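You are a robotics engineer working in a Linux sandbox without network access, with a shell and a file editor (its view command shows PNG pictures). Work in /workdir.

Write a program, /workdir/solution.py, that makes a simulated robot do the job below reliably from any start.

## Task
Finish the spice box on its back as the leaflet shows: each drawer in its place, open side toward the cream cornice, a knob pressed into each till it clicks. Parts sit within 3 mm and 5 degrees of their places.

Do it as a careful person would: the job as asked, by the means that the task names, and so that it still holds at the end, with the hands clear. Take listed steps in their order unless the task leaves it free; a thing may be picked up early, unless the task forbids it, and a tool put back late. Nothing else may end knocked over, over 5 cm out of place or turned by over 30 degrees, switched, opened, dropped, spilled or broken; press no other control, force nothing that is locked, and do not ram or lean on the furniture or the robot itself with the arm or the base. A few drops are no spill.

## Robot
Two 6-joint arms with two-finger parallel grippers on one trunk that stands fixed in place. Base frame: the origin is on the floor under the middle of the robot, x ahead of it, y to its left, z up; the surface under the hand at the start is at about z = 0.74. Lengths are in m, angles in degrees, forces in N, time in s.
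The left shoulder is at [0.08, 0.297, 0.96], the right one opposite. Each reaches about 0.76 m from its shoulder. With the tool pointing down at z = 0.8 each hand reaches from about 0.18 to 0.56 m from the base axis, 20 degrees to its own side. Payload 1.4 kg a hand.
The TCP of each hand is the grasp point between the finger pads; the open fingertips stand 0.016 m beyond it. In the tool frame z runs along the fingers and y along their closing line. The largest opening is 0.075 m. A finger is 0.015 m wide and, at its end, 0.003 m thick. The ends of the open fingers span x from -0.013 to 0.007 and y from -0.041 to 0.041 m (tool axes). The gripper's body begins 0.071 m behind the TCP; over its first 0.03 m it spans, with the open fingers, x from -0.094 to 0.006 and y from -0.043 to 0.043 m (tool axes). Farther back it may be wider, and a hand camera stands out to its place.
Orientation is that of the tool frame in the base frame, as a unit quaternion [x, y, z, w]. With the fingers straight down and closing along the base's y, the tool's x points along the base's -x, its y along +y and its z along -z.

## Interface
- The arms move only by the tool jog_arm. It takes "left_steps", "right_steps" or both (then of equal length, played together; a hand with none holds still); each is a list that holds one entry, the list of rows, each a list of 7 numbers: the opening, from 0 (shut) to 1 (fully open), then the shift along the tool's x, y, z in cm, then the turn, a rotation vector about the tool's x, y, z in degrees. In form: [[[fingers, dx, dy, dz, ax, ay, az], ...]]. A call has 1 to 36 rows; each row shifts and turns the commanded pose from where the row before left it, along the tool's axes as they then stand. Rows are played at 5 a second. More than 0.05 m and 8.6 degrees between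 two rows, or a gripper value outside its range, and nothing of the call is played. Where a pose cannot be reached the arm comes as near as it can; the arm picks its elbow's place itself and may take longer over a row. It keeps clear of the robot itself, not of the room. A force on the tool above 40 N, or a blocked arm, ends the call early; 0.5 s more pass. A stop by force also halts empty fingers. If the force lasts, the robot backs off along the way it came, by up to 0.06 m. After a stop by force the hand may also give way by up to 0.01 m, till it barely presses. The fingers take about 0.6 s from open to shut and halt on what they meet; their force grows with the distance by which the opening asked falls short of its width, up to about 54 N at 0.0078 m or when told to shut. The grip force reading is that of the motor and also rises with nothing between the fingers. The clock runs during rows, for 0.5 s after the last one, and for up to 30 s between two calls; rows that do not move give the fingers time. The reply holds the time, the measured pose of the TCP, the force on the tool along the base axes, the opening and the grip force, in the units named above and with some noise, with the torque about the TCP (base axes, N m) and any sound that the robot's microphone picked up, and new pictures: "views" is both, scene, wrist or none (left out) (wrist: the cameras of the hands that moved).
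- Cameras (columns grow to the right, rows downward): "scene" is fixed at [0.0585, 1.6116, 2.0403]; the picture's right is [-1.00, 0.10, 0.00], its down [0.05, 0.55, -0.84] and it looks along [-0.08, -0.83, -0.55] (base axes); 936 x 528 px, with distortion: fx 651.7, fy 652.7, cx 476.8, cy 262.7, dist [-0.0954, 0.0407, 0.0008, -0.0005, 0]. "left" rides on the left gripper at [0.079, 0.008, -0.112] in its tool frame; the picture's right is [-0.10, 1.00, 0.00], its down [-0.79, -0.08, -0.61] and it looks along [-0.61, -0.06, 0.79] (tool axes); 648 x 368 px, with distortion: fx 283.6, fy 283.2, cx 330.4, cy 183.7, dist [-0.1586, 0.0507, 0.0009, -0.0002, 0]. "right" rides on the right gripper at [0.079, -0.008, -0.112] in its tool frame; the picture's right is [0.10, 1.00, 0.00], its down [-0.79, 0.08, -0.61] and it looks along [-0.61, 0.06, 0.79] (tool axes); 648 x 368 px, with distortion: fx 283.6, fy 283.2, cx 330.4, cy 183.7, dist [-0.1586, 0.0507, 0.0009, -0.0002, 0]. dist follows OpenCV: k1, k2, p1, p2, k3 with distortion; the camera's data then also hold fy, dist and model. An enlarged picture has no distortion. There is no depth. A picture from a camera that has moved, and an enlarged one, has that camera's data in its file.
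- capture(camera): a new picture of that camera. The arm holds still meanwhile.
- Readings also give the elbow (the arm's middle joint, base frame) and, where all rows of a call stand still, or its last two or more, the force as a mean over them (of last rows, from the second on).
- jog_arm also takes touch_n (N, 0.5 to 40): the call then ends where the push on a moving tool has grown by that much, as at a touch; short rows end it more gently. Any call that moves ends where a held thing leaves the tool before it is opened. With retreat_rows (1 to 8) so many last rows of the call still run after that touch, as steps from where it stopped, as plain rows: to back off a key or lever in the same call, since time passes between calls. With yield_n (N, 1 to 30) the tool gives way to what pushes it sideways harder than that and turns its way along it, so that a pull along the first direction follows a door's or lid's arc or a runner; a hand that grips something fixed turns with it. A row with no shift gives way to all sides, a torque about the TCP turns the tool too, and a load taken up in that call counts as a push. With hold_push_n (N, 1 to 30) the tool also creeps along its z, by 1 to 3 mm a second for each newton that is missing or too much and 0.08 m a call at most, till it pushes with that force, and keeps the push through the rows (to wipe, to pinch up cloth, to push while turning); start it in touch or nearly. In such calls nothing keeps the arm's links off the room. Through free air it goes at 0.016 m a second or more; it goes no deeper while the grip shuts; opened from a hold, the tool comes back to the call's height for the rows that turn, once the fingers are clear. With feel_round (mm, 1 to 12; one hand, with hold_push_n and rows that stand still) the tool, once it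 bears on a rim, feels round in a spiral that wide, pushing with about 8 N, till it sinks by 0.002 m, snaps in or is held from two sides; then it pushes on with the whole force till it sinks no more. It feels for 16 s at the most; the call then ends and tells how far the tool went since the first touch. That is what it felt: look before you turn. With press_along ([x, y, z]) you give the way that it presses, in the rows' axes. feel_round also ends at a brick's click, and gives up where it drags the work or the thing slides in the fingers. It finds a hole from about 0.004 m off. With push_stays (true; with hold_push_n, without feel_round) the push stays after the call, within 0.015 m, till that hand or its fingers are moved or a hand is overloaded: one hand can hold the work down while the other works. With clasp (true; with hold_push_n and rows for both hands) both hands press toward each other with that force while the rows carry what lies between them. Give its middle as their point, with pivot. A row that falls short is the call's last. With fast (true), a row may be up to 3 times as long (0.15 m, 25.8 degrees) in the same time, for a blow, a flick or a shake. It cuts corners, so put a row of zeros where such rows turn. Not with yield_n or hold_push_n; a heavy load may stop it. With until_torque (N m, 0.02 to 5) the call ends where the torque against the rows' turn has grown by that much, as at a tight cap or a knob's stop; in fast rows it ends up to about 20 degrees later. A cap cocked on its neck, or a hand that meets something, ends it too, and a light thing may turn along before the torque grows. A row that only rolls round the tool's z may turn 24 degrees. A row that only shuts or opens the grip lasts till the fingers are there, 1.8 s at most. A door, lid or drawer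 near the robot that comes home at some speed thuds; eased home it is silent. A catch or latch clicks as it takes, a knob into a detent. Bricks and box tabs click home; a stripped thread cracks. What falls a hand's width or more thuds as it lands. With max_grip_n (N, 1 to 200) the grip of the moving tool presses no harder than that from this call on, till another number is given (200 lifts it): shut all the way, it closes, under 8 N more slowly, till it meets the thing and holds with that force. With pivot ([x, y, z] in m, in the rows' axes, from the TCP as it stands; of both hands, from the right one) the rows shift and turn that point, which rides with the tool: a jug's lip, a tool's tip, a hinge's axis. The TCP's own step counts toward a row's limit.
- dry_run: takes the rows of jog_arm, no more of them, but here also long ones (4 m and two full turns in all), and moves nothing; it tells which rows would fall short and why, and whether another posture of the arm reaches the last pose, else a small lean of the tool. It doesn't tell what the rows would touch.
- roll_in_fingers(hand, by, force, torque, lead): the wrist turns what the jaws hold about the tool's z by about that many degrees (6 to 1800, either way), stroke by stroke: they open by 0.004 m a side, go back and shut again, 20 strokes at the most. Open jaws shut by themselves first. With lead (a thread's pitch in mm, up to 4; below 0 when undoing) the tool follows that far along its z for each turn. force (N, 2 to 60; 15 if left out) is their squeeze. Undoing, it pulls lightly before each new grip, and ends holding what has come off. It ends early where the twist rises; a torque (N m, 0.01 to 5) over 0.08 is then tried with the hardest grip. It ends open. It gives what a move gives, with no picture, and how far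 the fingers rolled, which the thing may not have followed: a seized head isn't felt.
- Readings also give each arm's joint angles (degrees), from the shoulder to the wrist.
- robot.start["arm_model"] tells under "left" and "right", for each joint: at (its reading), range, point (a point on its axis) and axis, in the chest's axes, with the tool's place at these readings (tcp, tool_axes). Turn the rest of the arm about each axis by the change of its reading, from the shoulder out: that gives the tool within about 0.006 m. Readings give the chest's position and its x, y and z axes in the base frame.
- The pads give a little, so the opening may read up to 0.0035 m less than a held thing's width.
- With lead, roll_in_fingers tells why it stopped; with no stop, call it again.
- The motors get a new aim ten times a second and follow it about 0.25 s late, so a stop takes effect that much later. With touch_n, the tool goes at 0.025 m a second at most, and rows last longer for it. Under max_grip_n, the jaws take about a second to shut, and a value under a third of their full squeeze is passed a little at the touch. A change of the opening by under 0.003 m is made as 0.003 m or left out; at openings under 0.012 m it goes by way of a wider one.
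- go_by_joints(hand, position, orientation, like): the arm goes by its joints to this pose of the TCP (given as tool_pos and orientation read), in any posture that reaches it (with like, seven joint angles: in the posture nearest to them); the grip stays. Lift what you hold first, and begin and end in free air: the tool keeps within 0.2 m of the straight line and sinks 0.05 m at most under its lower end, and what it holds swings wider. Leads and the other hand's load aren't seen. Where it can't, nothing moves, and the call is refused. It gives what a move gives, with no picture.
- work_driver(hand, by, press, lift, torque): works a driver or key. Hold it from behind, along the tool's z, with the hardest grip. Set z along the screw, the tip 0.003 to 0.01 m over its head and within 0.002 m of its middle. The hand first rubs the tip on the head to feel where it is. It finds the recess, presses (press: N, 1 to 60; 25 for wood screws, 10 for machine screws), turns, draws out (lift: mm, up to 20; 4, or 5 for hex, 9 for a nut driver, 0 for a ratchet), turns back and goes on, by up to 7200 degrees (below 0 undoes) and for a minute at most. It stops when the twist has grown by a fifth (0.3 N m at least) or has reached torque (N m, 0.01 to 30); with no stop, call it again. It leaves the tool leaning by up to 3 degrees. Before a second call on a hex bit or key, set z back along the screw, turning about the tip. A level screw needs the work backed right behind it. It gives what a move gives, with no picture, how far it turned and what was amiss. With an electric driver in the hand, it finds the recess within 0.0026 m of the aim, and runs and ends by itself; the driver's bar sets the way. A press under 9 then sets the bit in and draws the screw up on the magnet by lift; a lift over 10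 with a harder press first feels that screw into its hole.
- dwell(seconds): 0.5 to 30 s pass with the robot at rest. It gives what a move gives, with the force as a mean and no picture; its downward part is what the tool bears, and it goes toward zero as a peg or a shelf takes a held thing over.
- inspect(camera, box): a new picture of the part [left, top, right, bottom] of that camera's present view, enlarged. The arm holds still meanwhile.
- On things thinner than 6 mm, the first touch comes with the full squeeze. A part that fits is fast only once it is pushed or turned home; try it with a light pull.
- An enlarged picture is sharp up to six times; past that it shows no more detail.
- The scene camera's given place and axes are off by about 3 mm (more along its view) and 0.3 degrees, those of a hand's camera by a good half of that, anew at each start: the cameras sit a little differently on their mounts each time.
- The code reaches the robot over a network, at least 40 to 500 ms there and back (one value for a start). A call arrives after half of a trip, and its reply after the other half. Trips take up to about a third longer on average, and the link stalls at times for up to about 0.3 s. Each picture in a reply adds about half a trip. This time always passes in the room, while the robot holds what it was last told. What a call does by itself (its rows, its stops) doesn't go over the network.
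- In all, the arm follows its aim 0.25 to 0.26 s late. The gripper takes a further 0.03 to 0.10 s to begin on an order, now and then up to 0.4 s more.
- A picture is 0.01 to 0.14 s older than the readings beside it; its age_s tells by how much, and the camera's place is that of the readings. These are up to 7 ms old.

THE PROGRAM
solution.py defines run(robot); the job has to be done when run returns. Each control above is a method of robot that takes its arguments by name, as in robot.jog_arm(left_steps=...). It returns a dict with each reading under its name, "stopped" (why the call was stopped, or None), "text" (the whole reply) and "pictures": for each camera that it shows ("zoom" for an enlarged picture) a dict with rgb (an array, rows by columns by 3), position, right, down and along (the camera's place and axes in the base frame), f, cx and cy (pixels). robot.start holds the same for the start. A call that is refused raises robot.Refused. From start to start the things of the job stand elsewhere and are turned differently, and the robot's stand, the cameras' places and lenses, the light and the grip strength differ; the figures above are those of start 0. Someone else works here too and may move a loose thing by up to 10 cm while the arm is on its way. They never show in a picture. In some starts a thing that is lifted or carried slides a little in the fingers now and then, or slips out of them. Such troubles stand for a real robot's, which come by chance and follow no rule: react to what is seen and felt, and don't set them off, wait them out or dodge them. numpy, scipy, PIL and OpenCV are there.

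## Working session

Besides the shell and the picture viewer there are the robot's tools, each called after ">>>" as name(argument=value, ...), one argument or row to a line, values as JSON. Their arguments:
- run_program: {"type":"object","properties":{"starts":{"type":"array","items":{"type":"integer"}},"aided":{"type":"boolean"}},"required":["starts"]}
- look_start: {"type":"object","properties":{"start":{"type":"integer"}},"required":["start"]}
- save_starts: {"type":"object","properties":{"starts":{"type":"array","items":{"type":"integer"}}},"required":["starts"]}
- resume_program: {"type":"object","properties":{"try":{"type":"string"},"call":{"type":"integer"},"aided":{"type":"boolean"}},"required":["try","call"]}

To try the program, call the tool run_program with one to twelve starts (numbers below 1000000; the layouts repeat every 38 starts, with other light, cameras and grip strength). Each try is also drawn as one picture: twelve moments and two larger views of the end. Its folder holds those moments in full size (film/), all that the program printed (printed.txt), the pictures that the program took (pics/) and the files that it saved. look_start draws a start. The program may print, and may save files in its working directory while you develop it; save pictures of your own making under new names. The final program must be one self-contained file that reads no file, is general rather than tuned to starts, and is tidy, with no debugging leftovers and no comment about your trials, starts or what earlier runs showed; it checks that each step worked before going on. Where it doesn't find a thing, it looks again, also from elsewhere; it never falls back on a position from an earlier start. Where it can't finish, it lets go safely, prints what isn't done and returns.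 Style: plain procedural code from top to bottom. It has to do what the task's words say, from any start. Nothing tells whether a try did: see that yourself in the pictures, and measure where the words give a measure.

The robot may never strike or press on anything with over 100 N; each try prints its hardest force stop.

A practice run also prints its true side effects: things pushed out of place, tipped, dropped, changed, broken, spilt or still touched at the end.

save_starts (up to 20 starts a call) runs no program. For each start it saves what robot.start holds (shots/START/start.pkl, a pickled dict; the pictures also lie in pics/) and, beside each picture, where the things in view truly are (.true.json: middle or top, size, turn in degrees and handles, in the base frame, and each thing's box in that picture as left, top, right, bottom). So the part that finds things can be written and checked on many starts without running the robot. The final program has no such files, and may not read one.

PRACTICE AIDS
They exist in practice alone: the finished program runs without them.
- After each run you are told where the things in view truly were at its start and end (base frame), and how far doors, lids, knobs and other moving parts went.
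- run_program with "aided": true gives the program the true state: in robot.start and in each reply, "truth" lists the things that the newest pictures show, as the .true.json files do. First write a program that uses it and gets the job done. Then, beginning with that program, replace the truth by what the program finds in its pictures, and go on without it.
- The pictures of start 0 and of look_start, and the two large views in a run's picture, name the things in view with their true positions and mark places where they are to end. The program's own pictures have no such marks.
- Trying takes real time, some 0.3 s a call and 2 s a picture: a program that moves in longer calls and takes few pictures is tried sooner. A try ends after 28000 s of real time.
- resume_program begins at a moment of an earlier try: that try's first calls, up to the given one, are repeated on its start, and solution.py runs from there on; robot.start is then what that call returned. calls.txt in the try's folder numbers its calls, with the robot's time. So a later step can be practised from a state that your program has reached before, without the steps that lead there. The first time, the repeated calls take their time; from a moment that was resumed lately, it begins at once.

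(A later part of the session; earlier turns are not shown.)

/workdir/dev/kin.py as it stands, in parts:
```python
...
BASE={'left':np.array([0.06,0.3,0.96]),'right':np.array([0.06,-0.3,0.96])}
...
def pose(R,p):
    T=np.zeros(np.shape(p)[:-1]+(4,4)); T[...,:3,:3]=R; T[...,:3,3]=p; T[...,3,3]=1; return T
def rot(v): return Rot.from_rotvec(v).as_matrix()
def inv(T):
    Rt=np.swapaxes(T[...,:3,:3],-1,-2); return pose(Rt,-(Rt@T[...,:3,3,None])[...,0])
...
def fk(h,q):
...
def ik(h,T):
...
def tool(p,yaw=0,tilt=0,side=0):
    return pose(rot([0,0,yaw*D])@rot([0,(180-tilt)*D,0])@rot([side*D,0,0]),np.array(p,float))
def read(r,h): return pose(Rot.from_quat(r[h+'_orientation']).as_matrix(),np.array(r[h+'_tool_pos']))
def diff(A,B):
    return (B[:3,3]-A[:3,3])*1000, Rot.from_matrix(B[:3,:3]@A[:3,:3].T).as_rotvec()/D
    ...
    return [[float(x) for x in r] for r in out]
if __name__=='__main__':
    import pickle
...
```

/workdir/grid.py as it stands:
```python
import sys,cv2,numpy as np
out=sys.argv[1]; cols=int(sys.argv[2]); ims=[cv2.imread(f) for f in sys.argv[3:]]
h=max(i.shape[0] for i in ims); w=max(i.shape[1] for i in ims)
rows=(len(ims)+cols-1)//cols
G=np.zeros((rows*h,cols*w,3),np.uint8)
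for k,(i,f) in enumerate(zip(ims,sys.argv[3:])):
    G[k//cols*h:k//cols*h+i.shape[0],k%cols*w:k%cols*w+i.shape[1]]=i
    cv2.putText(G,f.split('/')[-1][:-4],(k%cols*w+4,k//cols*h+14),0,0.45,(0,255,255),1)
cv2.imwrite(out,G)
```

View /workdir/v/a.png

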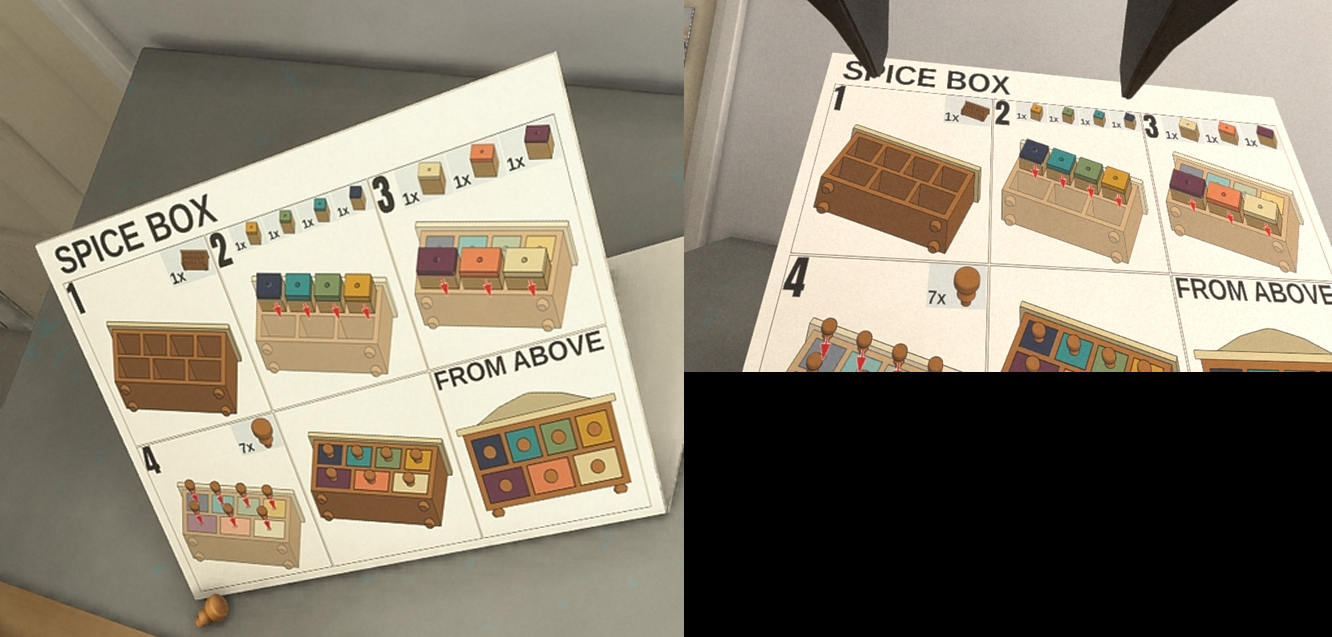

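```bash
cd /workdir/dev; cat >> kin.py <<'E'
def rows_joint(h,q0,q1,g,step=0.035,turn=7):
    n=1
    while True:
        Ts=fk(h,q0+(q1-q0)*np.linspace(0,1,n+1)[:,None]); S=inv(Ts[:-1])@Ts[1:]
        rv=Rot.from_matrix(S[:,:3,:3]).as_rotvec()/D
        if np.linalg.norm(S[:,:3,3],axis=1).max()<=step and np.linalg.norm(rv,axis=1).max()<=turn: break
        n+=1
    return np.c_[np.full(n,g),S[:,:3,3]*100,rv].tolist(),Ts
def cam_of(p): return pose(np.c_[p['right'],p['down'],p['along']],p['position'])
E
cat > ../solution.py <<'E'
import sys; sys.path.insert(0,'/workdir/dev')
from kin import *
import pickle
np.set_printoptions(precision=2,suppress=True,linewidth=160)
def run(robot):
    cmd={h:ik(h,read(robot.start,h))[0] for h in BASE}; log=[]
    mount={h:inv(read(robot.start,h))@cam_of(robot.start['pictures'][h]) for h in BASE}
    box=np.array([t for t in robot.start['truth'] if t['name']=='spice box'][0]['centre'])+[-0.02,0,0.04]
    def go(h,q,g=1,tag='',**k):
        rows=rows_joint(h,cmd[h],q,g)[0]+[[g,0,0,0,0,0,0]]*2
        r=robot.jog_arm(**{h+'_steps':[rows]},**k); prev=cmd[h]; cmd[h]=q
        if r['stopped'] or 'reach' in r['text']: print(r['text'][-400:])
        for c,p in r.get('pictures',{}).items(): log.append(dict(tag=tag,h=h,c=c,p=p,cmd=q,prev=prev,r={k:v for k,v in r.items() if k!='pictures'}))
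        go.r=r
    rng=np.random.default_rng(1)
    for h,o,s in (('right','left',1),('left','right',-1)):
        go(o,ik(o,tool([0.2,s*0.5,1.0],s*50,15))[0])
        n=0
        while n<30:
            T=tool(box+rng.uniform([-0.25,-0.25,0.05],[0.1,0.25,0.22]),rng.uniform(-90,90)+s*30,rng.uniform(-35,45),rng.uniform(-15,15))
            q,room=ik(h,T)
            if room<8*D: continue
            C=T@mount[h]; v=(inv(C)@np.r_[box,1])[:3]; u=v[:2]/v[2]
            if not(v[2]>0.13 and abs(u[0])<0.5 and -0.42<u[1]<-0.18 and C[2,3]>0.92): continue
            if rows_joint(h,cmd[h],q,1)[1][:,2,3].min()<0.875 or len(rows_joint(h,cmd[h],q,1)[0])>33: continue
            go(h,q,views='wrist'); n+=1
    pickle.dump(log,open('log.pkl','wb'))
E
```

```text
(no output)
```

>>> run_program(
  starts=[1,8,19],
  aided=true,
)

```text
start 1: the program ran to its end; ended at 214 s after 62 calls; force stops 0; side effects: none; picture: runs/005_start1/film.png
truly, at the start (base frame, m): blue spice drawer middle [0.531, -0.234, 0.784], turned 167.0 degrees; teal spice drawer middle [0.362, 0.311, 0.784], turned 46.0 degrees; green spice drawer middle [0.314, -0.371, 0.784], turned 21.0 degrees; yellow spice drawer middle [0.259, 0.282, 0.784], turned -35.0 degrees; purple spice drawer middle [0.489, -0.326, 0.784], turned -114.0 degrees; orange spice drawer middle [0.453, 0.161, 0.784], turned 91.0 degrees; cream spice drawer middle [0.469, 0.349, 0.784], turned -62.0 degrees; wooden peg knob middle [0.349, 0.138, 0.758], turned 32.0 degrees; wooden peg knob middle [0.363, -0.226, 0.758], turned 53.0 degrees; wooden peg knob middle [0.222, -0.117, 0.758], turned 152.0 degrees; wooden peg knob middle [0.58, 0.081, 0.749], turned -117.0 degrees; wooden peg knob middle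 [0.237, -0.061, 0.758], turned -151.0 degrees; wooden peg knob middle [0.26, -0.257, 0.758], turned -178.0 degrees; wooden peg knob middle [0.426, -0.393, 0.758], turned 82.0 degrees; spice box middle [0.428, -0.028, 0.791], turned -90.0 degrees; spice box work board middle [0.385, -0.028, 0.75], turned -90.0 degrees
truly, at the end (base frame, m): blue spice drawer middle [0.531, -0.234, 0.784], turned 167.0 degrees; teal spice drawer middle [0.362, 0.311, 0.784], turned 46.0 degrees; green spice drawer middle [0.314, -0.371, 0.784], turned 21.0 degrees; yellow spice drawer middle [0.259, 0.282, 0.784], turned -35.0 degrees; purple spice drawer middle [0.489, -0.326, 0.784], turned -114.0 degrees; orange spice drawer middle [0.453, 0.161, 0.784], turned 91.0 degrees; cream spice drawer middle [0.469, 0.349, 0.784], turned -62.0 degrees; wooden peg knob middle [0.349, 0.138, 0.758], turned 32.0 degrees; wooden peg knob middle [0.363, -0.226, 0.758], turned 53.0 degrees; wooden peg knob middle [0.222, -0.117, 0.758], turned 152.0 degrees; wooden peg knob middle [0.58, 0.081, 0.749], turned -117.0 degrees; wooden peg knob middle [0.237, -0.061, 0.758], turned -151.0 degrees; wooden peg knob middle [0.26, -0.257, 0.758], turned -178.0 degrees; wooden peg knob middle [0.426, -0.393, 0.758], turned 82.0 degrees; spice box middle [0.428, -0.028, 0.791], turned -90.0 degrees; spice box work board middle [0.385, -0.028, 0.75], turned -90.0 degrees
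 angles: [56.6, -53.1, 0.0, 143.2, 52.4, 107.9, 30.8]
right_elbow: [-0.0449, -0.46, 1.118]
right hand out of reach, approached as far as the arm can: row 14 (row 14: the arm would meet the robot's body; short by 0.015 m and 4.0 degrees)
right joints allow a turn about the tool's z of: [80.0, 0.0]
chest position: [0.0002, 0.0001, 0.96]
chest axes: [[1.0, 0.0, 0.0], [0.0, 1.0, 0.0], [0.0, 0.0, 1.0]]

start 8: the program ran to its end; ended at 203 s after 62 calls; force stops 0; side effects: none; picture: runs/005_start8/film.png
truly, at the start (base frame, m): blue spice drawer middle [0.373, -0.378, 0.784], turned -102.0 degrees; teal spice drawer middle [0.442, 0.419, 0.784], turned 165.0 degrees; green spice drawer middle [0.264, -0.239, 0.784], turned 135.0 degrees; yellow spice drawer middle [0.478, 0.33, 0.784], turned -54.0 degrees; purple spice drawer middle [0.443, -0.279, 0.784], turned -58.0 degrees; orange spice drawer middle [0.337, 0.222, 0.784], turned -105.0 degrees; cream spice drawer middle [0.293, 0.439, 0.781], turned 111.0 degrees; wooden peg knob middle [0.314, -0.103, 0.758], turned 59.0 degrees; wooden peg knob middle [0.24, 0.312, 0.758], turned 101.0 degrees; wooden peg knob middle [0.517, 0.264, 0.758], turned 103.0 degrees; wooden peg knob middle [0.226, -0.055, 0.758], turned 115.0 degrees; wooden peg knob middle [0.509, -0.193, 0.758], turned -84.0 degrees; wooden peg knob middle [0.431, -0.163, 0.758], turned -106.0 degrees; wooden peg knob middle [0.502, -0.257, 0.758], turned -137.0 degrees; spice box middle [0.428, 0.022, 0.791], turned -90.0 degrees; spice box work board middle [0.385, 0.022, 0.75], turned -90.0 degrees
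truly, at the end (base frame, m): blue spice drawer middle [0.373, -0.378, 0.784], turned -102.0 degrees; teal spice drawer middle [0.442, 0.419, 0.784], turned 165.0 degrees; green spice drawer middle [0.264, -0.239, 0.784], turned 135.0 degrees; yellow spice drawer middle [0.478, 0.33, 0.784], turned -54.0 degrees; purple spice drawer middle [0.443, -0.279, 0.784], turned -58.0 degrees; orange spice drawer middle [0.337, 0.222, 0.784], turned -105.0 degrees; cream spice drawer middle [0.293, 0.439, 0.781], turned 111.0 degrees; wooden peg knob middle [0.314, -0.103, 0.758], turned 59.0 degrees; wooden peg knob middle [0.517, 0.264, 0.758], turned 103.0 degrees; wooden peg knob middle [0.226, -0.055, 0.758], turned 115.0 degrees; wooden peg knob middle [0.509, -0.193, 0.758], turned -84.0 degrees; wooden peg knob middle [0.431, -0.163, 0.758], turned -106.0 degrees; spice box middle [0.428, 0.022, 0.791], turned -90.0 degrees; spice box leaflet middle [0.671, 0.081, 0.873], turned -88.0 degrees; spice box work board middle [0.385, 0.022, 0.75], turned -90.0 degrees

start 19: the program ran to its end; ended at 199 s after 62 calls; force stops 0; side effects: none; picture: runs/005_start19/film.png
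truly, at the start (base frame, m): blue spice drawer middle [0.372, -0.393, 0.784], turned 151.0 degrees; teal spice drawer middle [0.433, 0.27, 0.784], turned 166.0 degrees; green spice drawer middle [0.384, -0.216, 0.784], turned 92.0 degrees; yellow spice drawer middle [0.203, 0.329, 0.784], turned 81.0 degrees; purple spice drawer middle [0.215, -0.24, 0.784], turned -53.0 degrees; orange spice drawer middle [0.305, 0.154, 0.784], turned -117.0 degrees; cream spice drawer middle [0.329, 0.357, 0.784], turned -65.0 degrees; wooden peg knob middle [0.486, 0.32, 0.758], turned 69.0 degrees; wooden peg knob middle [0.451, 0.131, 0.758], turned 127.0 degrees; wooden peg knob middle [0.25, -0.032, 0.758], turned 109.0 degrees; wooden peg knob middle [0.259, -0.355, 0.758], turned -77.0 degrees; wooden peg knob middle [0.209, -0.306, 0.758], turned -166.0 degrees; wooden peg knob middle [0.181, -0.035, 0.758], turned -158.0 degrees; spice box middle [0.378, -0.028, 0.791], turned -90.0 degrees; spice box work board middle [0.335, -0.028, 0.75], turned -90.0 degrees; spice box leaflet middle [0.69, -0.005, 0.873], turned -103.0 degrees
truly, at the end (base frame, m): blue spice drawer middle [0.372, -0.393, 0.784], turned 151.0 degrees; green spice drawer middle [0.384, -0.216, 0.784], turned 92.0 degrees; yellow spice drawer middle [0.203, 0.329, 0.784], turned 81.0 degrees; purple spice drawer middle [0.215, -0.24, 0.784], turned -53.0 degrees; orange spice drawer middle [0.305, 0.154, 0.784], turned -117.0 degrees; cream spice drawer middle [0.329, 0.357, 0.784], turned -65.0 degrees; wooden peg knob middle [0.25, -0.032, 0.758], turned 109.0 degrees; wooden peg knob middle [0.259, -0.355, 0.758], turned -77.0 degrees; wooden peg knob middle [0.181, -0.035, 0.758], turned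 -158.0 degrees; spice box middle [0.378, -0.028, 0.791], turned -90.0 degrees; spice box work board middle [0.335, -0.028, 0.75], turned -90.0 degrees
gles: [88.8, 0.1, 0.0, 114.1, 52.3, 128.1, 71.5]
right_elbow: [0.06, -0.2799, 1.2241]
right hand out of reach, approached as far as the arm can: row 15 (row 15: the arm would meet the robot's body; short by 0.006 m and 3.0 degrees)
right joints allow a turn about the tool's z of: [0.0, -70.0]
chest position: [-0.0001, -0.0001, 0.9601]
chest axes: [[1.0, 0.0, 0.0], [0.0, 1.0, 0.0], [0.0, 0.0, 1.0]]
```

```bash
cd /workdir; ls runs; ls -la runs/*start8 | head -20
```

```text
003_start1
004_start1
005_start1
005_start19
005_start8
total 43576
drwxr-xr-x 4 agent agent     4096 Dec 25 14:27 .
drwxr-xr-x 7 agent agent     4096 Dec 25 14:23 ..
-rw-r--r-- 1 agent agent     1136 Jan  1  1970 calls.txt
drwxr-xr-x 2 agent agent     4096 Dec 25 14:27 film
-rw-r--r-- 1 agent agent  1371098 Jan  1  1970 film.png
-rw-r--r-- 1 agent agent 43221692 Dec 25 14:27 log.pkl
drwxr-xr-x 2 agent agent     4096 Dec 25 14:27 pics
-rw-r--r-- 1 agent agent        0 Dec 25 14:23 printed.txt
-rw-r--r-- 1 agent agent     1547 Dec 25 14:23 solution.py
```

```bash
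cd /workdir; df -h . | tail -1; P=runs/005_start8/pics; ls $P | grep png | sed -n '4,100p' | awk 'NR%7==1' | head -9 | sed "s#^#$P/#" | xargs python3 grid.py v/a.png 3; grep -h "out of reach" runs/005*/printed.txt; grep -h "right_joint" runs/005*/printed.txt
```

```text
/dev/vda        252G  1.7G   80G   3% /
right hand out of reach, approached as far as the arm can: row 14 (row 14: the arm would meet the robot's body; short by 0.015 m and 4.0 degrees)
right hand out of reach, approached as far as the arm can: row 15 (row 15: the arm would meet the robot's body; short by 0.006 m and 3.0 degrees)
```

View /workdir/v/a.png

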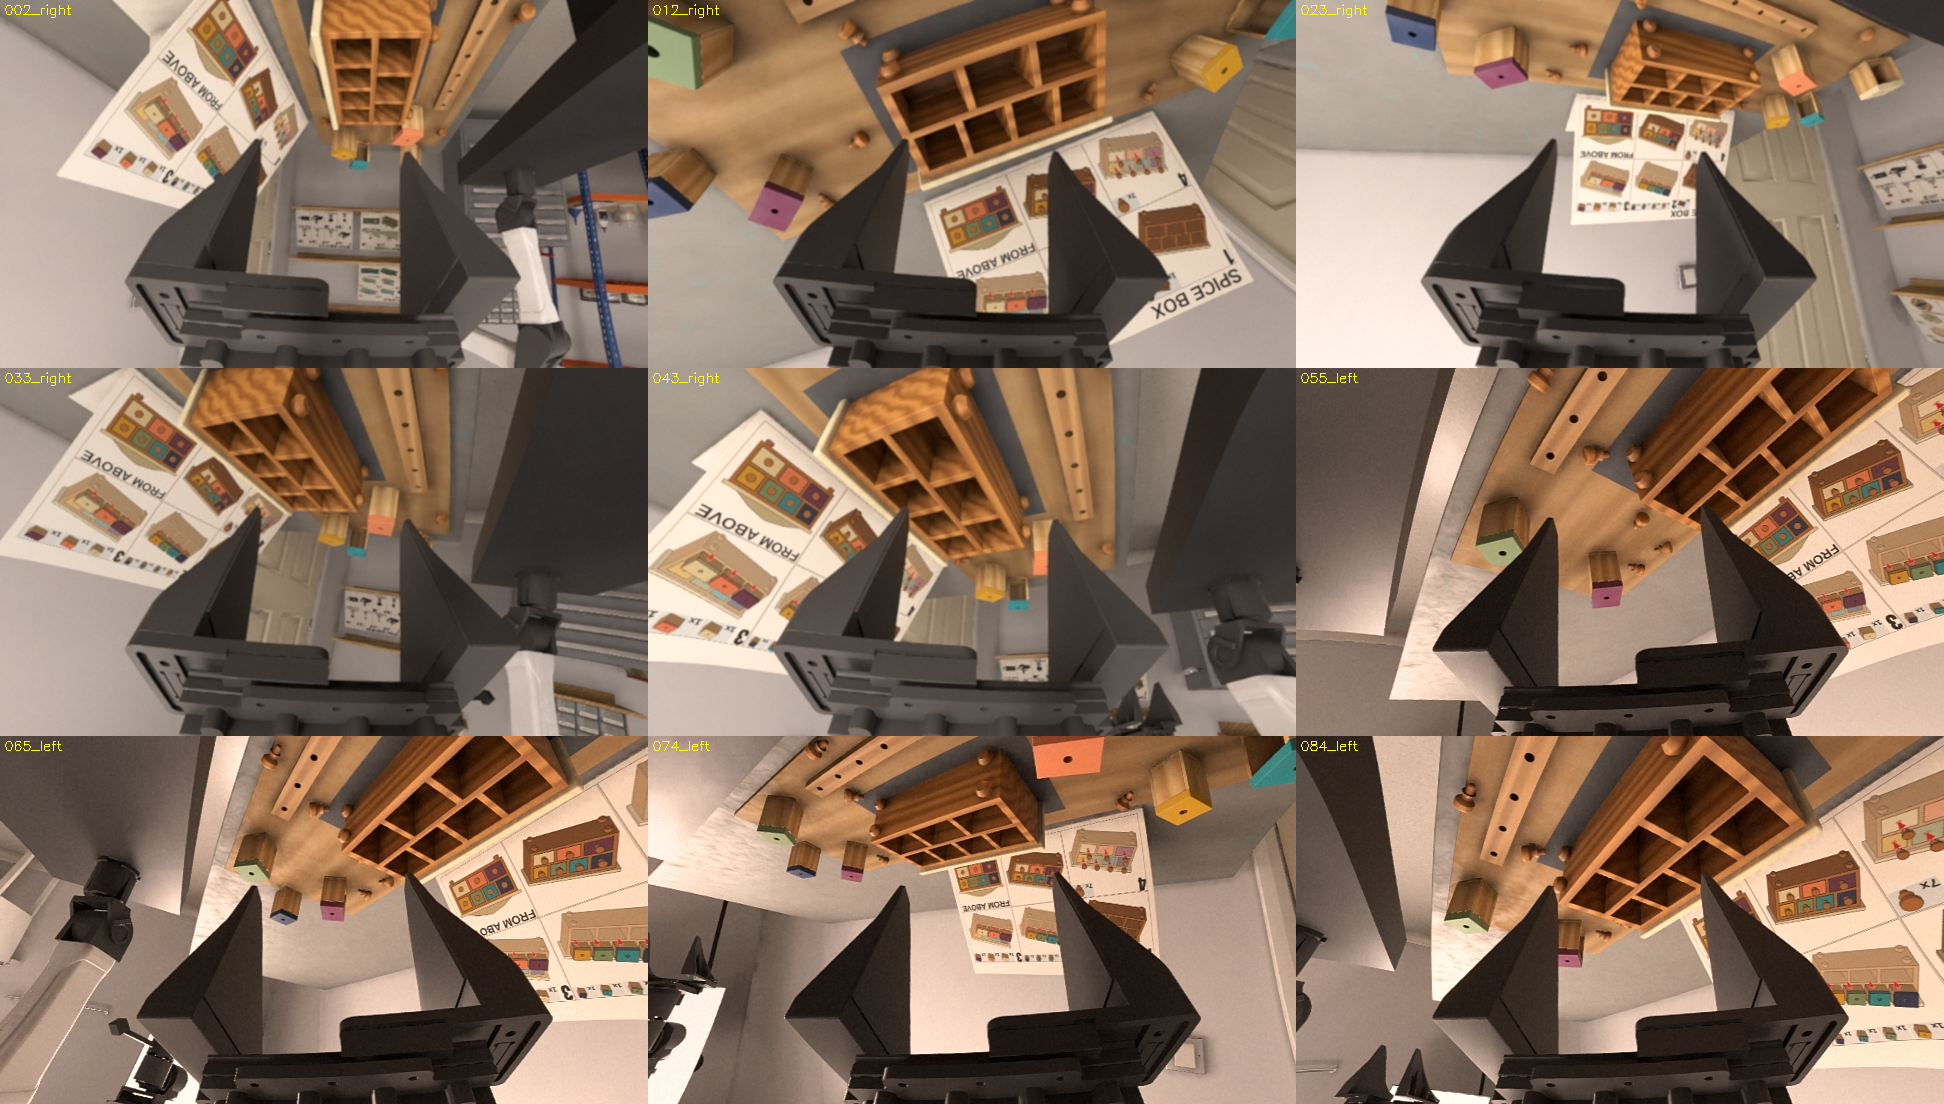

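```bash
cd /workdir/dev; cat > g0.py <<'E'
import cv2,json,numpy as np
from scipy.optimize import least_squares
from kin import *
P='../runs/003_start1/pics/003_zoom'
im=cv2.imread(P+'.png'); c=json.load(open(P+'.json'))
K=np.array([[c['f'],0,c['cx']],[0,c['f'],c['cy']],[0,0,1]])
px=np.array([[114,136],[529,177],[443,333],[102,307]],float)
def res(x):
    a=x[6];X=np.array([[-a,-.114,0],[-a,.114,0],[a,.114,0],[a,-.114,0]])
    return (cv2.projectPoints(X,x[:3],x[3:6],K,None)[0][:,0]-px).ravel()
T=inv(cam_of(c))@pose(np.eye(3),np.array([0.41,-0.028,0.83]))
s=least_squares(res,np.r_[Rot.from_matrix(T[:3,:3]).as_rotvec(),T[:3,3],0.06]); print(s.x,s.fun)
B=pose(rot(s.x[:3]),s.x[3:6]); print(diff(pose(np.eye(3),np.array([0.41,-0.028,0.83])),cam_of(c)@B))
g=np.mgrid[-0.09:0.09:0.0002,-0.14:0.14:0.0002]
X=np.stack([g[0],g[1],0*g[0]],-1).reshape(-1,3)@B[:3,:3].T+B[:3,3]
u=(X[:,:2]/X[:,2:]*c['f']+[c['cx'],c['cy']]).reshape(*g[0].shape,2).astype(np.float32)
o=cv2.remap(im,u[...,0],u[...,1],cv2.INTER_CUBIC)
for k in range(-140,140,10): cv2.line(o,((k+140)*5,0),((k+140)*5,12),(255,255,255)); cv2.putText(o,str(k),((k+140)*5-10,26),0,0.35,(255,255,255))
for k in range(-90,90,10): cv2.line(o,(0,(k+90)*5),(12,(k+90)*5),(255,255,255)); cv2.putText(o,str(k),(14,(k+90)*5+4),0,0.35,(255,255,255))
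cv2.imwrite('../v/a.png',o)
E
python3 g0.py
```

```text
[-1.76382992 -1.96486579 -0.69646045  0.07921685 -0.02795459  0.33109575
  0.05685669] [-0.57002117 -0.71710883 -0.09475769  0.71681719  0.06500817 -0.5337687
  0.75465999  0.56557454]
(array([ -7.70697684, -10.78463916,  -1.89546163]), array([-1.35457338, -1.07599511, -0.23212817]))
```

View /workdir/v/a.png

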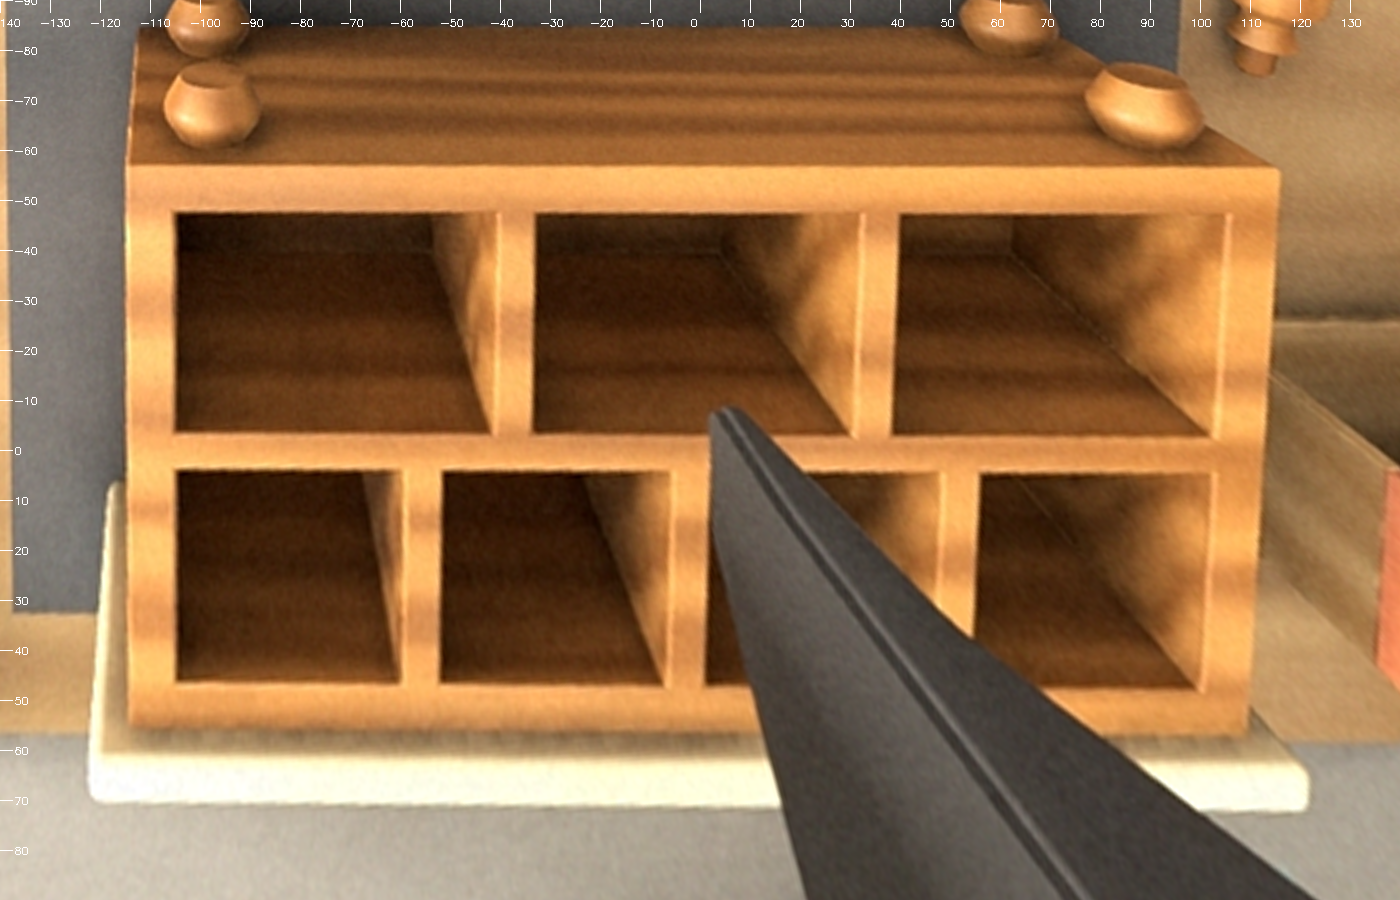

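```bash
cd /workdir/dev; cat > vis0.py <<'E'
import cv2,numpy as np
from kin import *
def project(p,Xc):
    z=np.maximum(Xc[...,2],1e-3); x=Xc[...,0]/z; y=Xc[...,1]/z
    if 'dist' in p:
        k1,k2,p1,p2,_=p['dist']; r=np.minimum(x*x+y*y,4); s=1+k1*r+k2*r*r
        x,y=x*s+2*p1*x*y+p2*(r+2*x*x),y*s+p1*(r+2*y*y)+2*p2*x*y
    return np.stack([x*p['f']+p['cx'],y*p.get('fy',p['f'])+p['cy']],-1)
def app(T,X): return X@T[:3,:3].T+T[:3,3]
def sample(im,uv):
    s=uv.shape[:-1]; uv=uv.reshape(s[0],-1,2).astype(np.float32)
    return cv2.remap(im,uv[...,0],uv[...,1],cv2.INTER_LINEAR,borderMode=cv2.BORDER_REPLICATE).reshape(s+im.shape[2:])
def hidden(X,eye,blocks):
    out=np.zeros(len(X),bool); d=eye-X; d=np.where(abs(d)<1e-9,1e-9,d)
    for lo,hi in blocks:
        a=(np.array(lo)+3e-4-X)/d; b=(np.array(hi)-3e-4-X)/d
        t0=np.minimum(a,b).max(1); t1=np.maximum(a,b).min(1)
        out|=(t1>np.maximum(t0,0))&(t0<1)
    return out
def rect(x0,x1,y0,y1,z):
    c=[(x0,y0,z),(x1,y0,z),(x1,y1,z),(x0,y1,z)]; return [(c[i],c[(i+1)%4]) for i in range(4)]
def along(segs,counts):
    X=[];T=[];I=[]
    for i,((a,b),n) in enumerate(zip(np.array(segs,float),counts)):
        t=(np.arange(n)+0.8)/(n+0.6); X.append(a+(b-a)*t[:,None]); T.append(np.tile((b-a)/np.linalg.norm(b-a),(n,1))); I+= [i]*n
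    return np.vstack(X),np.vstack(T),np.array(I)
def search(im,uv,n,R,pol=None):
    t=np.stack([-n[:,1],n[:,0]],1); s=np.arange(-R-1,R+1.01,0.5)
    P=sum(sample(im,uv[:,None]+s[None,:,None]*n[:,None]+k*t[:,None]) for k in (-1,0,1))/3
    G=P[:,2:]-P[:,:-2]; g=np.linalg.norm(G,axis=2); s=s[1:-1]
    pk=(g[:,1:-1]>=g[:,:-2])&(g[:,1:-1]>g[:,2:])
    sc=g[:,1:-1]*pk*np.exp(-0.5*(s[1:-1]/(0.8*R))**2); k=sc.argmax(1)+1; i=np.arange(len(uv))
    a,b,c=g[i,k-1],g[i,k],g[i,k+1]
    return s[k]+0.25*(a-c)/np.minimum(a-2*b+c,-1e-6), sc.max(1)
def twist(x): return pose(rot(x[:3]),x[3:6])
E
cat > ba0.py <<'E'
import pickle,sys
from vis0 import *
from scipy.optimize import least_squares
np.set_printoptions(precision=2,suppress=True,linewidth=170)
G0=dict(W=116,H=58.5,dep=77,px=27,pn=54,pw=72,sx=24,sn=24,sw=33,cw=124,ch=6,ct=9,mx0=-85,mx1=85,my=140)
def segs(g):
    g={k:v/1000 for k,v in g.items()}; W,H,dep=g['W'],g['H'],g['dep']
    S=rect(-H,H,-W,W,0); S.pop(1)
    for y in (-1.5,-.5,.5,1.5): S+=rect(g['px']-g['sx'],g['px']+g['sx'],y*g['pn']-g['sn'],y*g['pn']+g['sn'],0)
    for y in (-1,0,1): S+=rect(-g['px']-g['sx'],-g['px']+g['sx'],y*g['pw']-g['sw'],y*g['pw']+g['sw'],0)
    S+=[((-H,s*W,0),(-H,s*W,-dep)) for s in (1,-1)]+rect(-H,H,-W,W,-dep)
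    S+=[((H+g['ct'],-g['cw'],g['ch']),(H+g['ct'],g['cw'],g['ch']))]
    S+=[((H,-W,0),(H,W,0))]
    blocks=[((-H,-W,-dep),(H,W,0)),((H,-g['cw'],-dep),(H+g['ct'],g['cw'],g['ch']))]
    return S,blocks
S0=segs(G0)[0]; CN=[max(3,int(np.linalg.norm(np.subtract(a,b))/0.006)) for a,b in S0]
def prep(p):
    im=cv2.GaussianBlur(np.sqrt(p['rgb'].astype(np.float32)/255),(0,0),0.7)
    r=p['rgb'].astype(np.float32); m=((r.max(2)-r.min(2))<0.33*r.max(2))&(r.max(2)<110)
    m[:130]=0
    m=cv2.morphologyEx(m.astype(np.uint8),cv2.MORPH_OPEN,np.ones((3,3)))
    return im,cv2.dilate(m,np.ones((7,7)))
def points(p,T,g,mask):
    S,bl=segs(g); X,Tn,I=along(S,CN)
    uv=project(p,app(T,X)); d=project(p,app(T,X+1e-4*Tn))-uv; d/=np.linalg.norm(d,axis=1)[:,None]
    h,w=mask.shape
    ok=~hidden(X,inv(T)[:3,3],bl)&(uv[:,0]>4)&(uv[:,0]<w-4)&(uv[:,1]>4)&(uv[:,1]<h-4)
    ok&=sample(mask,uv[:,None])[:,0]==0
    return X,uv,np.stack([-d[:,1],d[:,0]],1),ok
def coarse(p,T,g,im,mask):
    L=cv2.GaussianBlur(im[...,0],(0,0),1.2); gx=cv2.Sobel(L,cv2.CV_32F,1,0)/8; gy=cv2.Sobel(L,cv2.CV_32F,0,1)/8
    Gm=np.dstack([gx,gy])*(mask==0)[...,None].astype(np.float32); best=(-1,)
    for roll in (-4,-2,0,2,4):
      for sc in (-0.012,0,0.012):
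        T1=twist(np.array([0,0,roll*D,0,0,sc]))@T
        X,uv,n,ok=points(p,T1,g,mask*0); ok[len(X)-130:]=False;ok[1::2]=False; uv=uv[ok];n=n[ok]
        sh=np.mgrid[-36:37:2,-36:37:2].reshape(2,-1).T
        v=sample(Gm,uv[None]+sh[:,None]); s=np.minimum(abs((v*n).sum(2)),0.03).sum(1)
        k=s.argmax()
        if s[k]>best[0]: best=(s[k],T1,X[ok],uv+sh[k])
    _,T1,X,uv=best
    return twist(least_squares(lambda x:np.r_[(project(p,app(twist(x)@T1,X))-uv).ravel(),x[3:]*300],np.zeros(6)).x)@T1
def track(p,T,g,im,mask,Rs=(5,4,3,2,2)):
    for R in Rs:
        X,uv,n,ok=points(p,T,g,mask); off,sc=search(im,uv,n,R); ok&=sc>0.012
        tgt=uv+off[:,None]*n
        f=lambda x:((project(p,app(twist(x)@T,X[ok]))-tgt[ok])*n[ok]).sum(1)
        s=least_squares(f,np.zeros(6),loss='cauchy',f_scale=R/5); T=twist(s.x)@T
    return T,ok,tgt,n,s.fun
def draw(p,T,g,mask,k=2):
    o=cv2.resize(p['rgb'][:,:,::-1],None,fx=k,fy=k,interpolation=cv2.INTER_CUBIC); X,uv,n,ok=points(p,T,g,mask)
    for u in uv[ok]: cv2.circle(o,tuple(((u+.5)*k-.5).round().astype(int)),1,(255,255,0),-1)
    return o
if __name__=='__main__':
    out=[]
    for s in (1,8,19):
        log=pickle.load(open(f'../runs/005_start{s}/log.pkl','rb'))
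        b=[t for t in log[0]['r']['truth'] if t['name']=='spice box'][0]['centre']
        B=pose(np.eye(3),np.array([b[0]-0.014,b[1],0.827]))
        for i,e in enumerate(log):
            p=e['p']; im,mask=prep(p); T=inv(cam_of(p))@B
            T=coarse(p,T,G0,im,mask); T,ok,tgt,n,r=track(p,T,G0,im,mask)
            out.append(dict(s=s,i=i,B=B,T=T,q=np.mean(abs(r)<0.7),n=ok.sum()))
            if s==1 and i%3==0: print(s,i,e['h'],ok.sum(),np.mean(abs(r)<0.7).round(2),*diff(cam_of(p),B@inv(T)))
            if s==1 and i in(0,33): cv2.imwrite(f'../v/b{i}.png',draw(p,T,G0,mask)[:450])
    pickle.dump(out,open('ba0.pkl','wb'))
E
time python3 ba0.py; cd ..; python3 grid.py v/a.png 1 v/b0.png v/b33.png
```

```text
1 0 right 404 0.64 [ -6.35  10.01 -12.92] [ 0.09 -2.83  0.25]
1 3 right 425 0.61 [-8.55  5.83 -6.  ] [ 2.01 -3.2   0.76]
1 6 right 388 0.57 [-2.65  5.55 -1.94] [ 1.99 -1.39  0.46]
1 9 right 455 0.57 [-12.73  10.03  -7.26] [ 2.1  -2.66  0.28]
1 12 right 397 0.59 [-3.34 10.27 -9.89] [ 0.13 -2.77  0.18]
1 15 right 274 0.6 [  4.6  -12.28  -8.35] [2.46 0.77 0.84]
1 18 right 311 0.49 [-0.14 -2.83 -8.07] [ 2.98 -2.22  0.81]
1 21 right 408 0.56 [ -7.27 -12.05   8.15] [ 0.95 -2.91 -0.  ]
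1 24 right 204 0.59 [ -4.19   4.2  -11.  ] [ 2.65 -1.65  0.46]
1 27 right 378 0.56 [ 1.11  1.11 -4.22] [ 2.67 -1.36  0.43]
1 30 left 382 0.53 [ 10.27   7.   -18.84] [0.56 6.99 1.42]
1 33 left 267 0.54 [ 15.14  14.77 -11.53] [2.59 6.48 1.39]
1 36 left 319 0.63 [23.68 23.39  6.21] [3.68 4.14 0.78]
1 39 left 308 0.62 [ 8.96 15.84  2.87] [3.78 3.77 1.43]
1 42 left 428 0.61 [-5.59  7.41  3.53] [3.08 5.2  2.69]
1 45 left 388 0.52 [13.2  10.89 -3.02] [5.95 2.39 2.42]
1 48 left 331 0.67 [-6.88 12.81  6.78] [4.3  5.56 2.75]
1 51 left 337 0.63 [ 7.4   2.17 -3.05] [0.55 7.39 1.59]
1 54 left 398 0.44 [18.44  6.09 -0.6 ] [5.69 2.35 2.71]
1 57 left 377 0.55 [2.74 7.82 5.32] [4.39 3.98 1.9 ]
real	0m36.576s
user	0m37.853s
sys	0m1.619s
```

View /workdir/v/a.png

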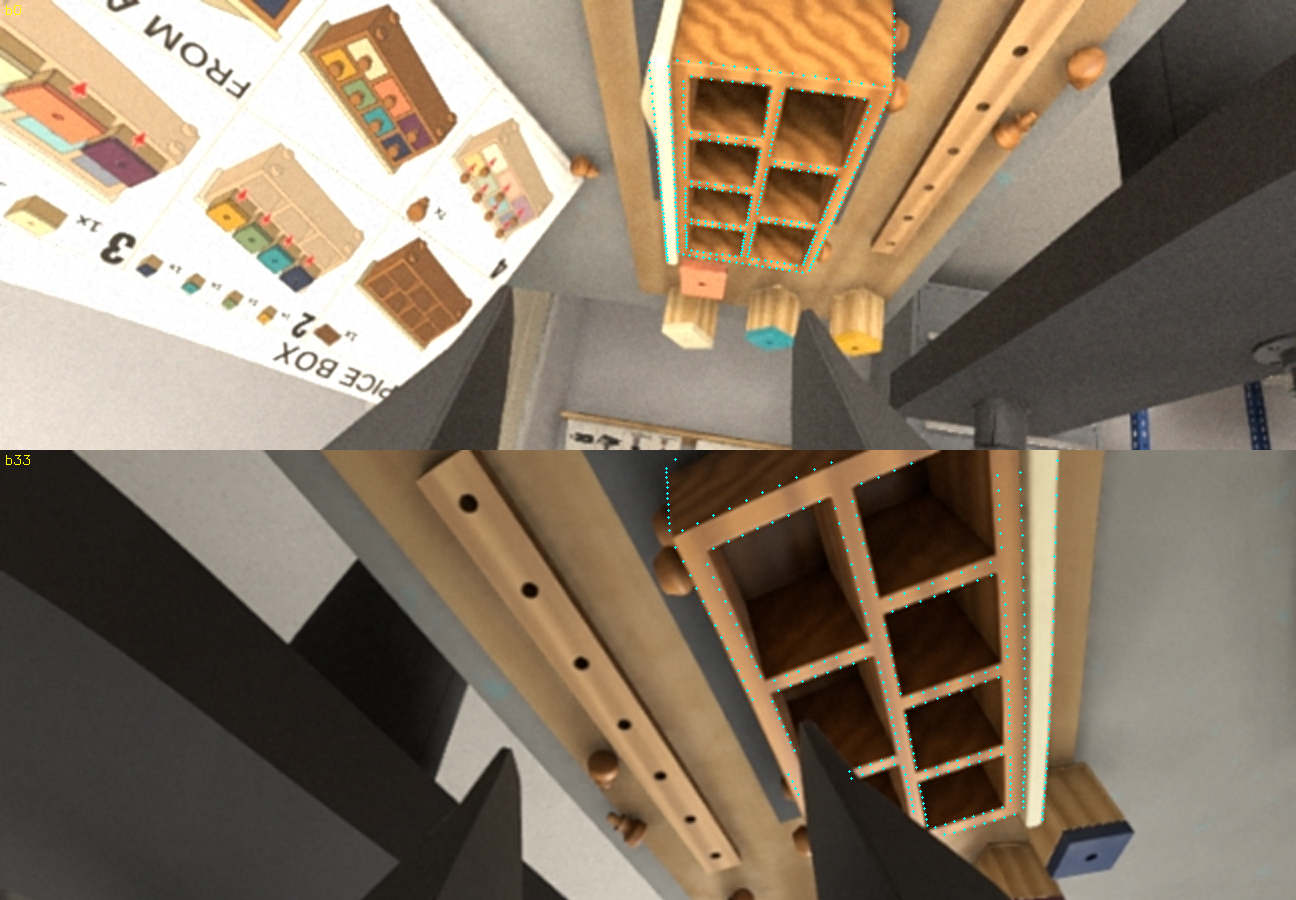

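```bash
cd /workdir/dev; cat > ba1.py <<'E'
from ba0 import *
import ba0
out=pickle.load(open('ba0.pkl','rb')); logs={s:pickle.load(open(f'../runs/005_start{s}/log.pkl','rb')) for s in (1,8,19)}
g=dict(G0); keys=['W','H','dep','px','pn','pw','sx','sn','sw','ch','ct']
for it in range(5):
    Hh=np.zeros((len(keys),)*2); bb=np.zeros(len(keys)); qs=[]
    Xk=[along(segs({**g,k:g[k]+0.1})[0],CN)[0] for k in keys]; X0=along(segs(g)[0],CN)[0]
    for o in out:
        p=logs[o['s']][o['i']]['p']; im,mask=prep(p)
        T,ok,tgt,n,r=track(p,o['T'],g,im,mask,Rs=(3,2)); o['T']=T; o['q']=np.mean(abs(r)<0.5); qs.append(o['q'])
        f=lambda T,X:((project(p,app(T,X[ok]))-tgt[ok])*n[ok]).sum(1)
        r=f(T,X0); w=np.sqrt(1/(1+(r/0.4)**2))
        Jp=np.array([(f(twist(e*1e-5)@T,X0)-r)/1e-5 for e in np.eye(6)]).T*w[:,None]; Jg=np.array([(f(T,X)-r)/0.1 for X in Xk]).T*w[:,None]
        Jg-=Jp@np.linalg.lstsq(Jp,Jg,rcond=None)[0]; Hh+=Jg.T@Jg; bb+=Jg.T@(r*w)
    Hh[4,4]+=1e9
    d=-np.linalg.solve(Hh,bb)*1.5
    for k,x in zip(keys,d): g[k]=round(g[k]+x,3)
    print(np.percentile(qs,[2,10,50]),{k:float(g[k]) for k in keys})
pickle.dump((g,out),open('ba1.pkl','wb'))
# plan views
def plan(s,z,x0,x1,y0,y1,res):
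    gr=np.mgrid[x0:x1:res,y0:y1:res]; X=np.stack([gr[0],gr[1],0*gr[0]+z],-1); ims=[]
    for o in out:
        if o['s']!=s: continue
        p=logs[s][o['i']]['p']; Xc=X@o['T'][:3,:3].T+o['T'][:3,3]; uv=project(p,Xc)
        a=sample(p['rgb'].astype(np.float32),uv); bad=(uv[...,0]<0)|(uv[...,0]>647)|(uv[...,1]<0)|(uv[...,1]>150)|(Xc[...,2]<0.02)|(np.linalg.norm(Xc,axis=2)>0.45)
        a[bad]=np.nan; ims.append(a)
    o=np.nan_to_num(np.nanmedian(ims,0)).astype(np.uint8)[:,:,::-1].copy()
    for k in range(int(y0*1000),int(y1*1000),20): u=int(round((k/1000-y0)/res)); cv2.line(o,(u,0),(u,10),(255,255,255)); cv2.putText(o,str(k),(u-12,22),0,0.35,(255,255,255))
    for k in range(int(x0*1000),int(x1*1000),20): u=int(round((k/1000-x0)/res)); cv2.line(o,(0,u),(10,u),(255,255,255)); cv2.putText(o,str(k),(12,u+4),0,0.35,(255,255,255))
    return o
cv2.imwrite('../v/a.png',np.vstack([plan(8,-0.078,-0.24,0.16,-0.44,0.44,0.0005),plan(8,-0.066,-0.2,-0.08,-0.44,0.44,0.0005)]))
E
time python3 ba1.py 2>&1 | grep -v -i warn
```

```text
real	1m7.560s
user	1m2.993s
sys	0m5.007s
```

View /workdir/v/a.png

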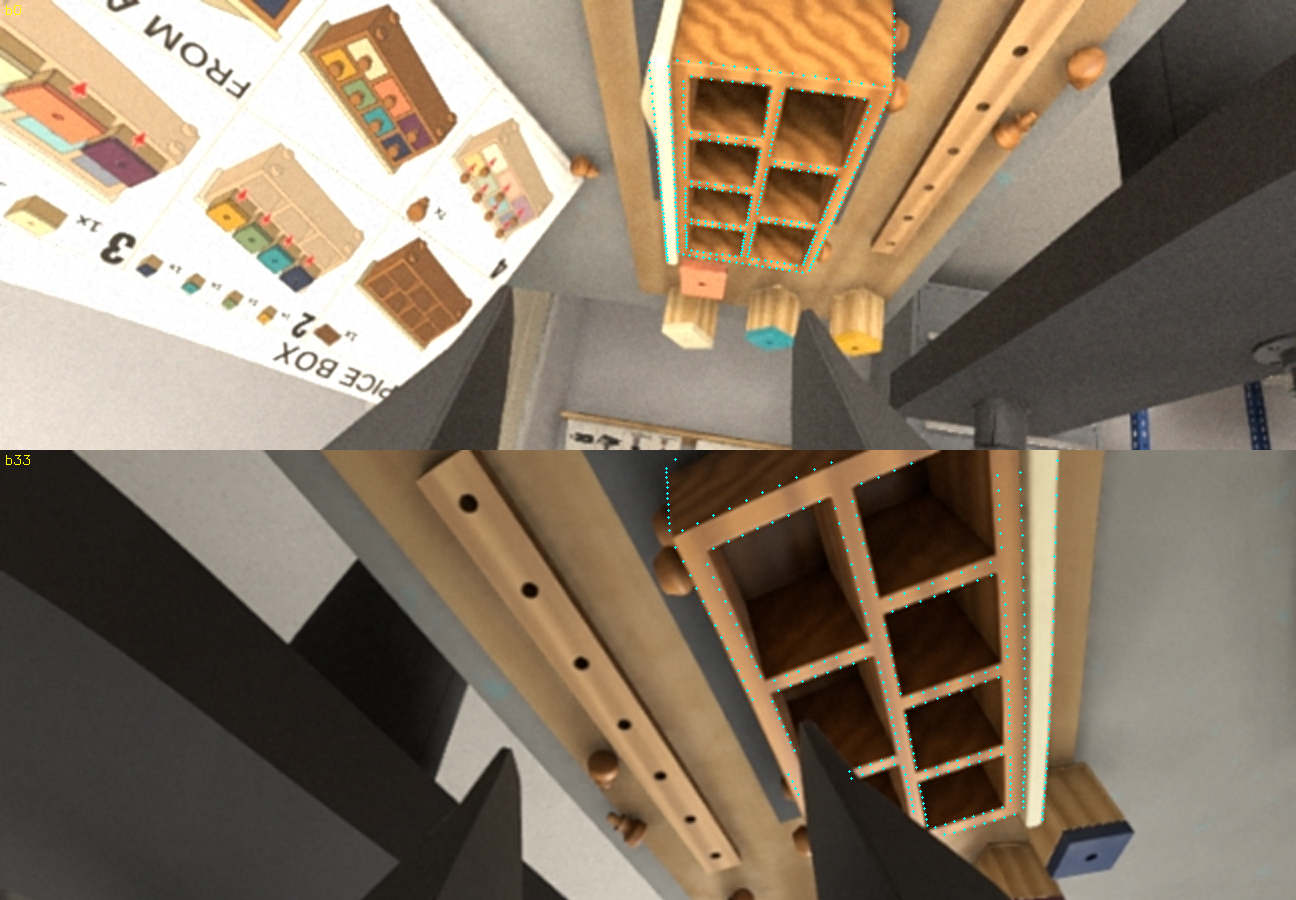

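```bash
cd /workdir/dev; rm ../v/a.png; cat > plan.py <<'E'
from ba0 import *
import warnings; warnings.simplefilter('ignore')
g,out=pickle.load(open('ba1.pkl','rb')); print({k:float(v) for k,v in g.items()},np.percentile([o['q'] for o in out],[2,10,50]))
def plan(s,z,x0,x1,y0,y1,res):
    log=pickle.load(open(f'../runs/005_start{s}/log.pkl','rb')); parts=[]
    xs=np.arange(x0,x1,res); ys=np.arange(y0,y1,res)
    for xx in np.array_split(xs,12):
      gr=np.meshgrid(xx,ys,indexing='ij'); X=np.stack([gr[0],gr[1],0*gr[0]+z],-1); ims=[]
      for o in out:
        if o['s']!=s or o['q']<0.5: continue
        p=log[o['i']]['p']; Xc=X@o['T'][:3,:3].T+o['T'][:3,3]; uv=project(p,Xc)
        a=sample(p['rgb'].astype(np.float32),uv); bad=(uv[...,0]<0)|(uv[...,0]>647)|(uv[...,1]<0)|(uv[...,1]>150)|(Xc[...,2]<0.02)|(np.linalg.norm(Xc,axis=2)>0.5)
        bad|=hidden(X.reshape(-1,3),inv(o['T'])[:3,3],[((-.075,-.125,-.077),(.07,.125,.006))]).reshape(bad.shape)
        a[bad]=np.nan; ims.append(a)
      parts.append(np.nan_to_num(np.nanmedian(ims,0)).astype(np.uint8))
    o=np.vstack(parts)[:,:,::-1].copy()
    for k in range(int(y0*1000),int(y1*1000),20): u=int(round((k/1000-y0)/res)); cv2.line(o,(u,0),(u,10),(255,255,255)); cv2.putText(o,str(k),(u-12,22),0,0.3,(255,255,255))
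    for k in range(int(x0*1000),int(x1*1000),20): u=int(round((k/1000-x0)/res)); cv2.line(o,(0,u),(10,u),(255,255,255)); cv2.putText(o,str(k),(12,u+4),0,0.35,(255,255,255))
    return o
cv2.imwrite('../v/a.png',np.vstack([plan(8,-0.078,-0.24,0.16,-0.44,0.44,0.0006),plan(8,-0.066,-0.2,-0.08,-0.44,0.44,0.0006)]))
E
time python3 plan.py
```

```text
{'W': 113.986, 'H': 59.769, 'dep': 73.409, 'px': 26.988, 'pn': 54.0, 'pw': 71.971, 'sx': 22.884, 'sn': 22.802, 'sw': 31.81, 'cw': 124.0, 'ch': 5.664, 'ct': 10.257, 'mx0': -85.0, 'mx1': 85.0, 'my': 140.0} [0.46 0.59 0.82]
real	0m28.889s
user	0m25.048s
sys	0m3.799s
```

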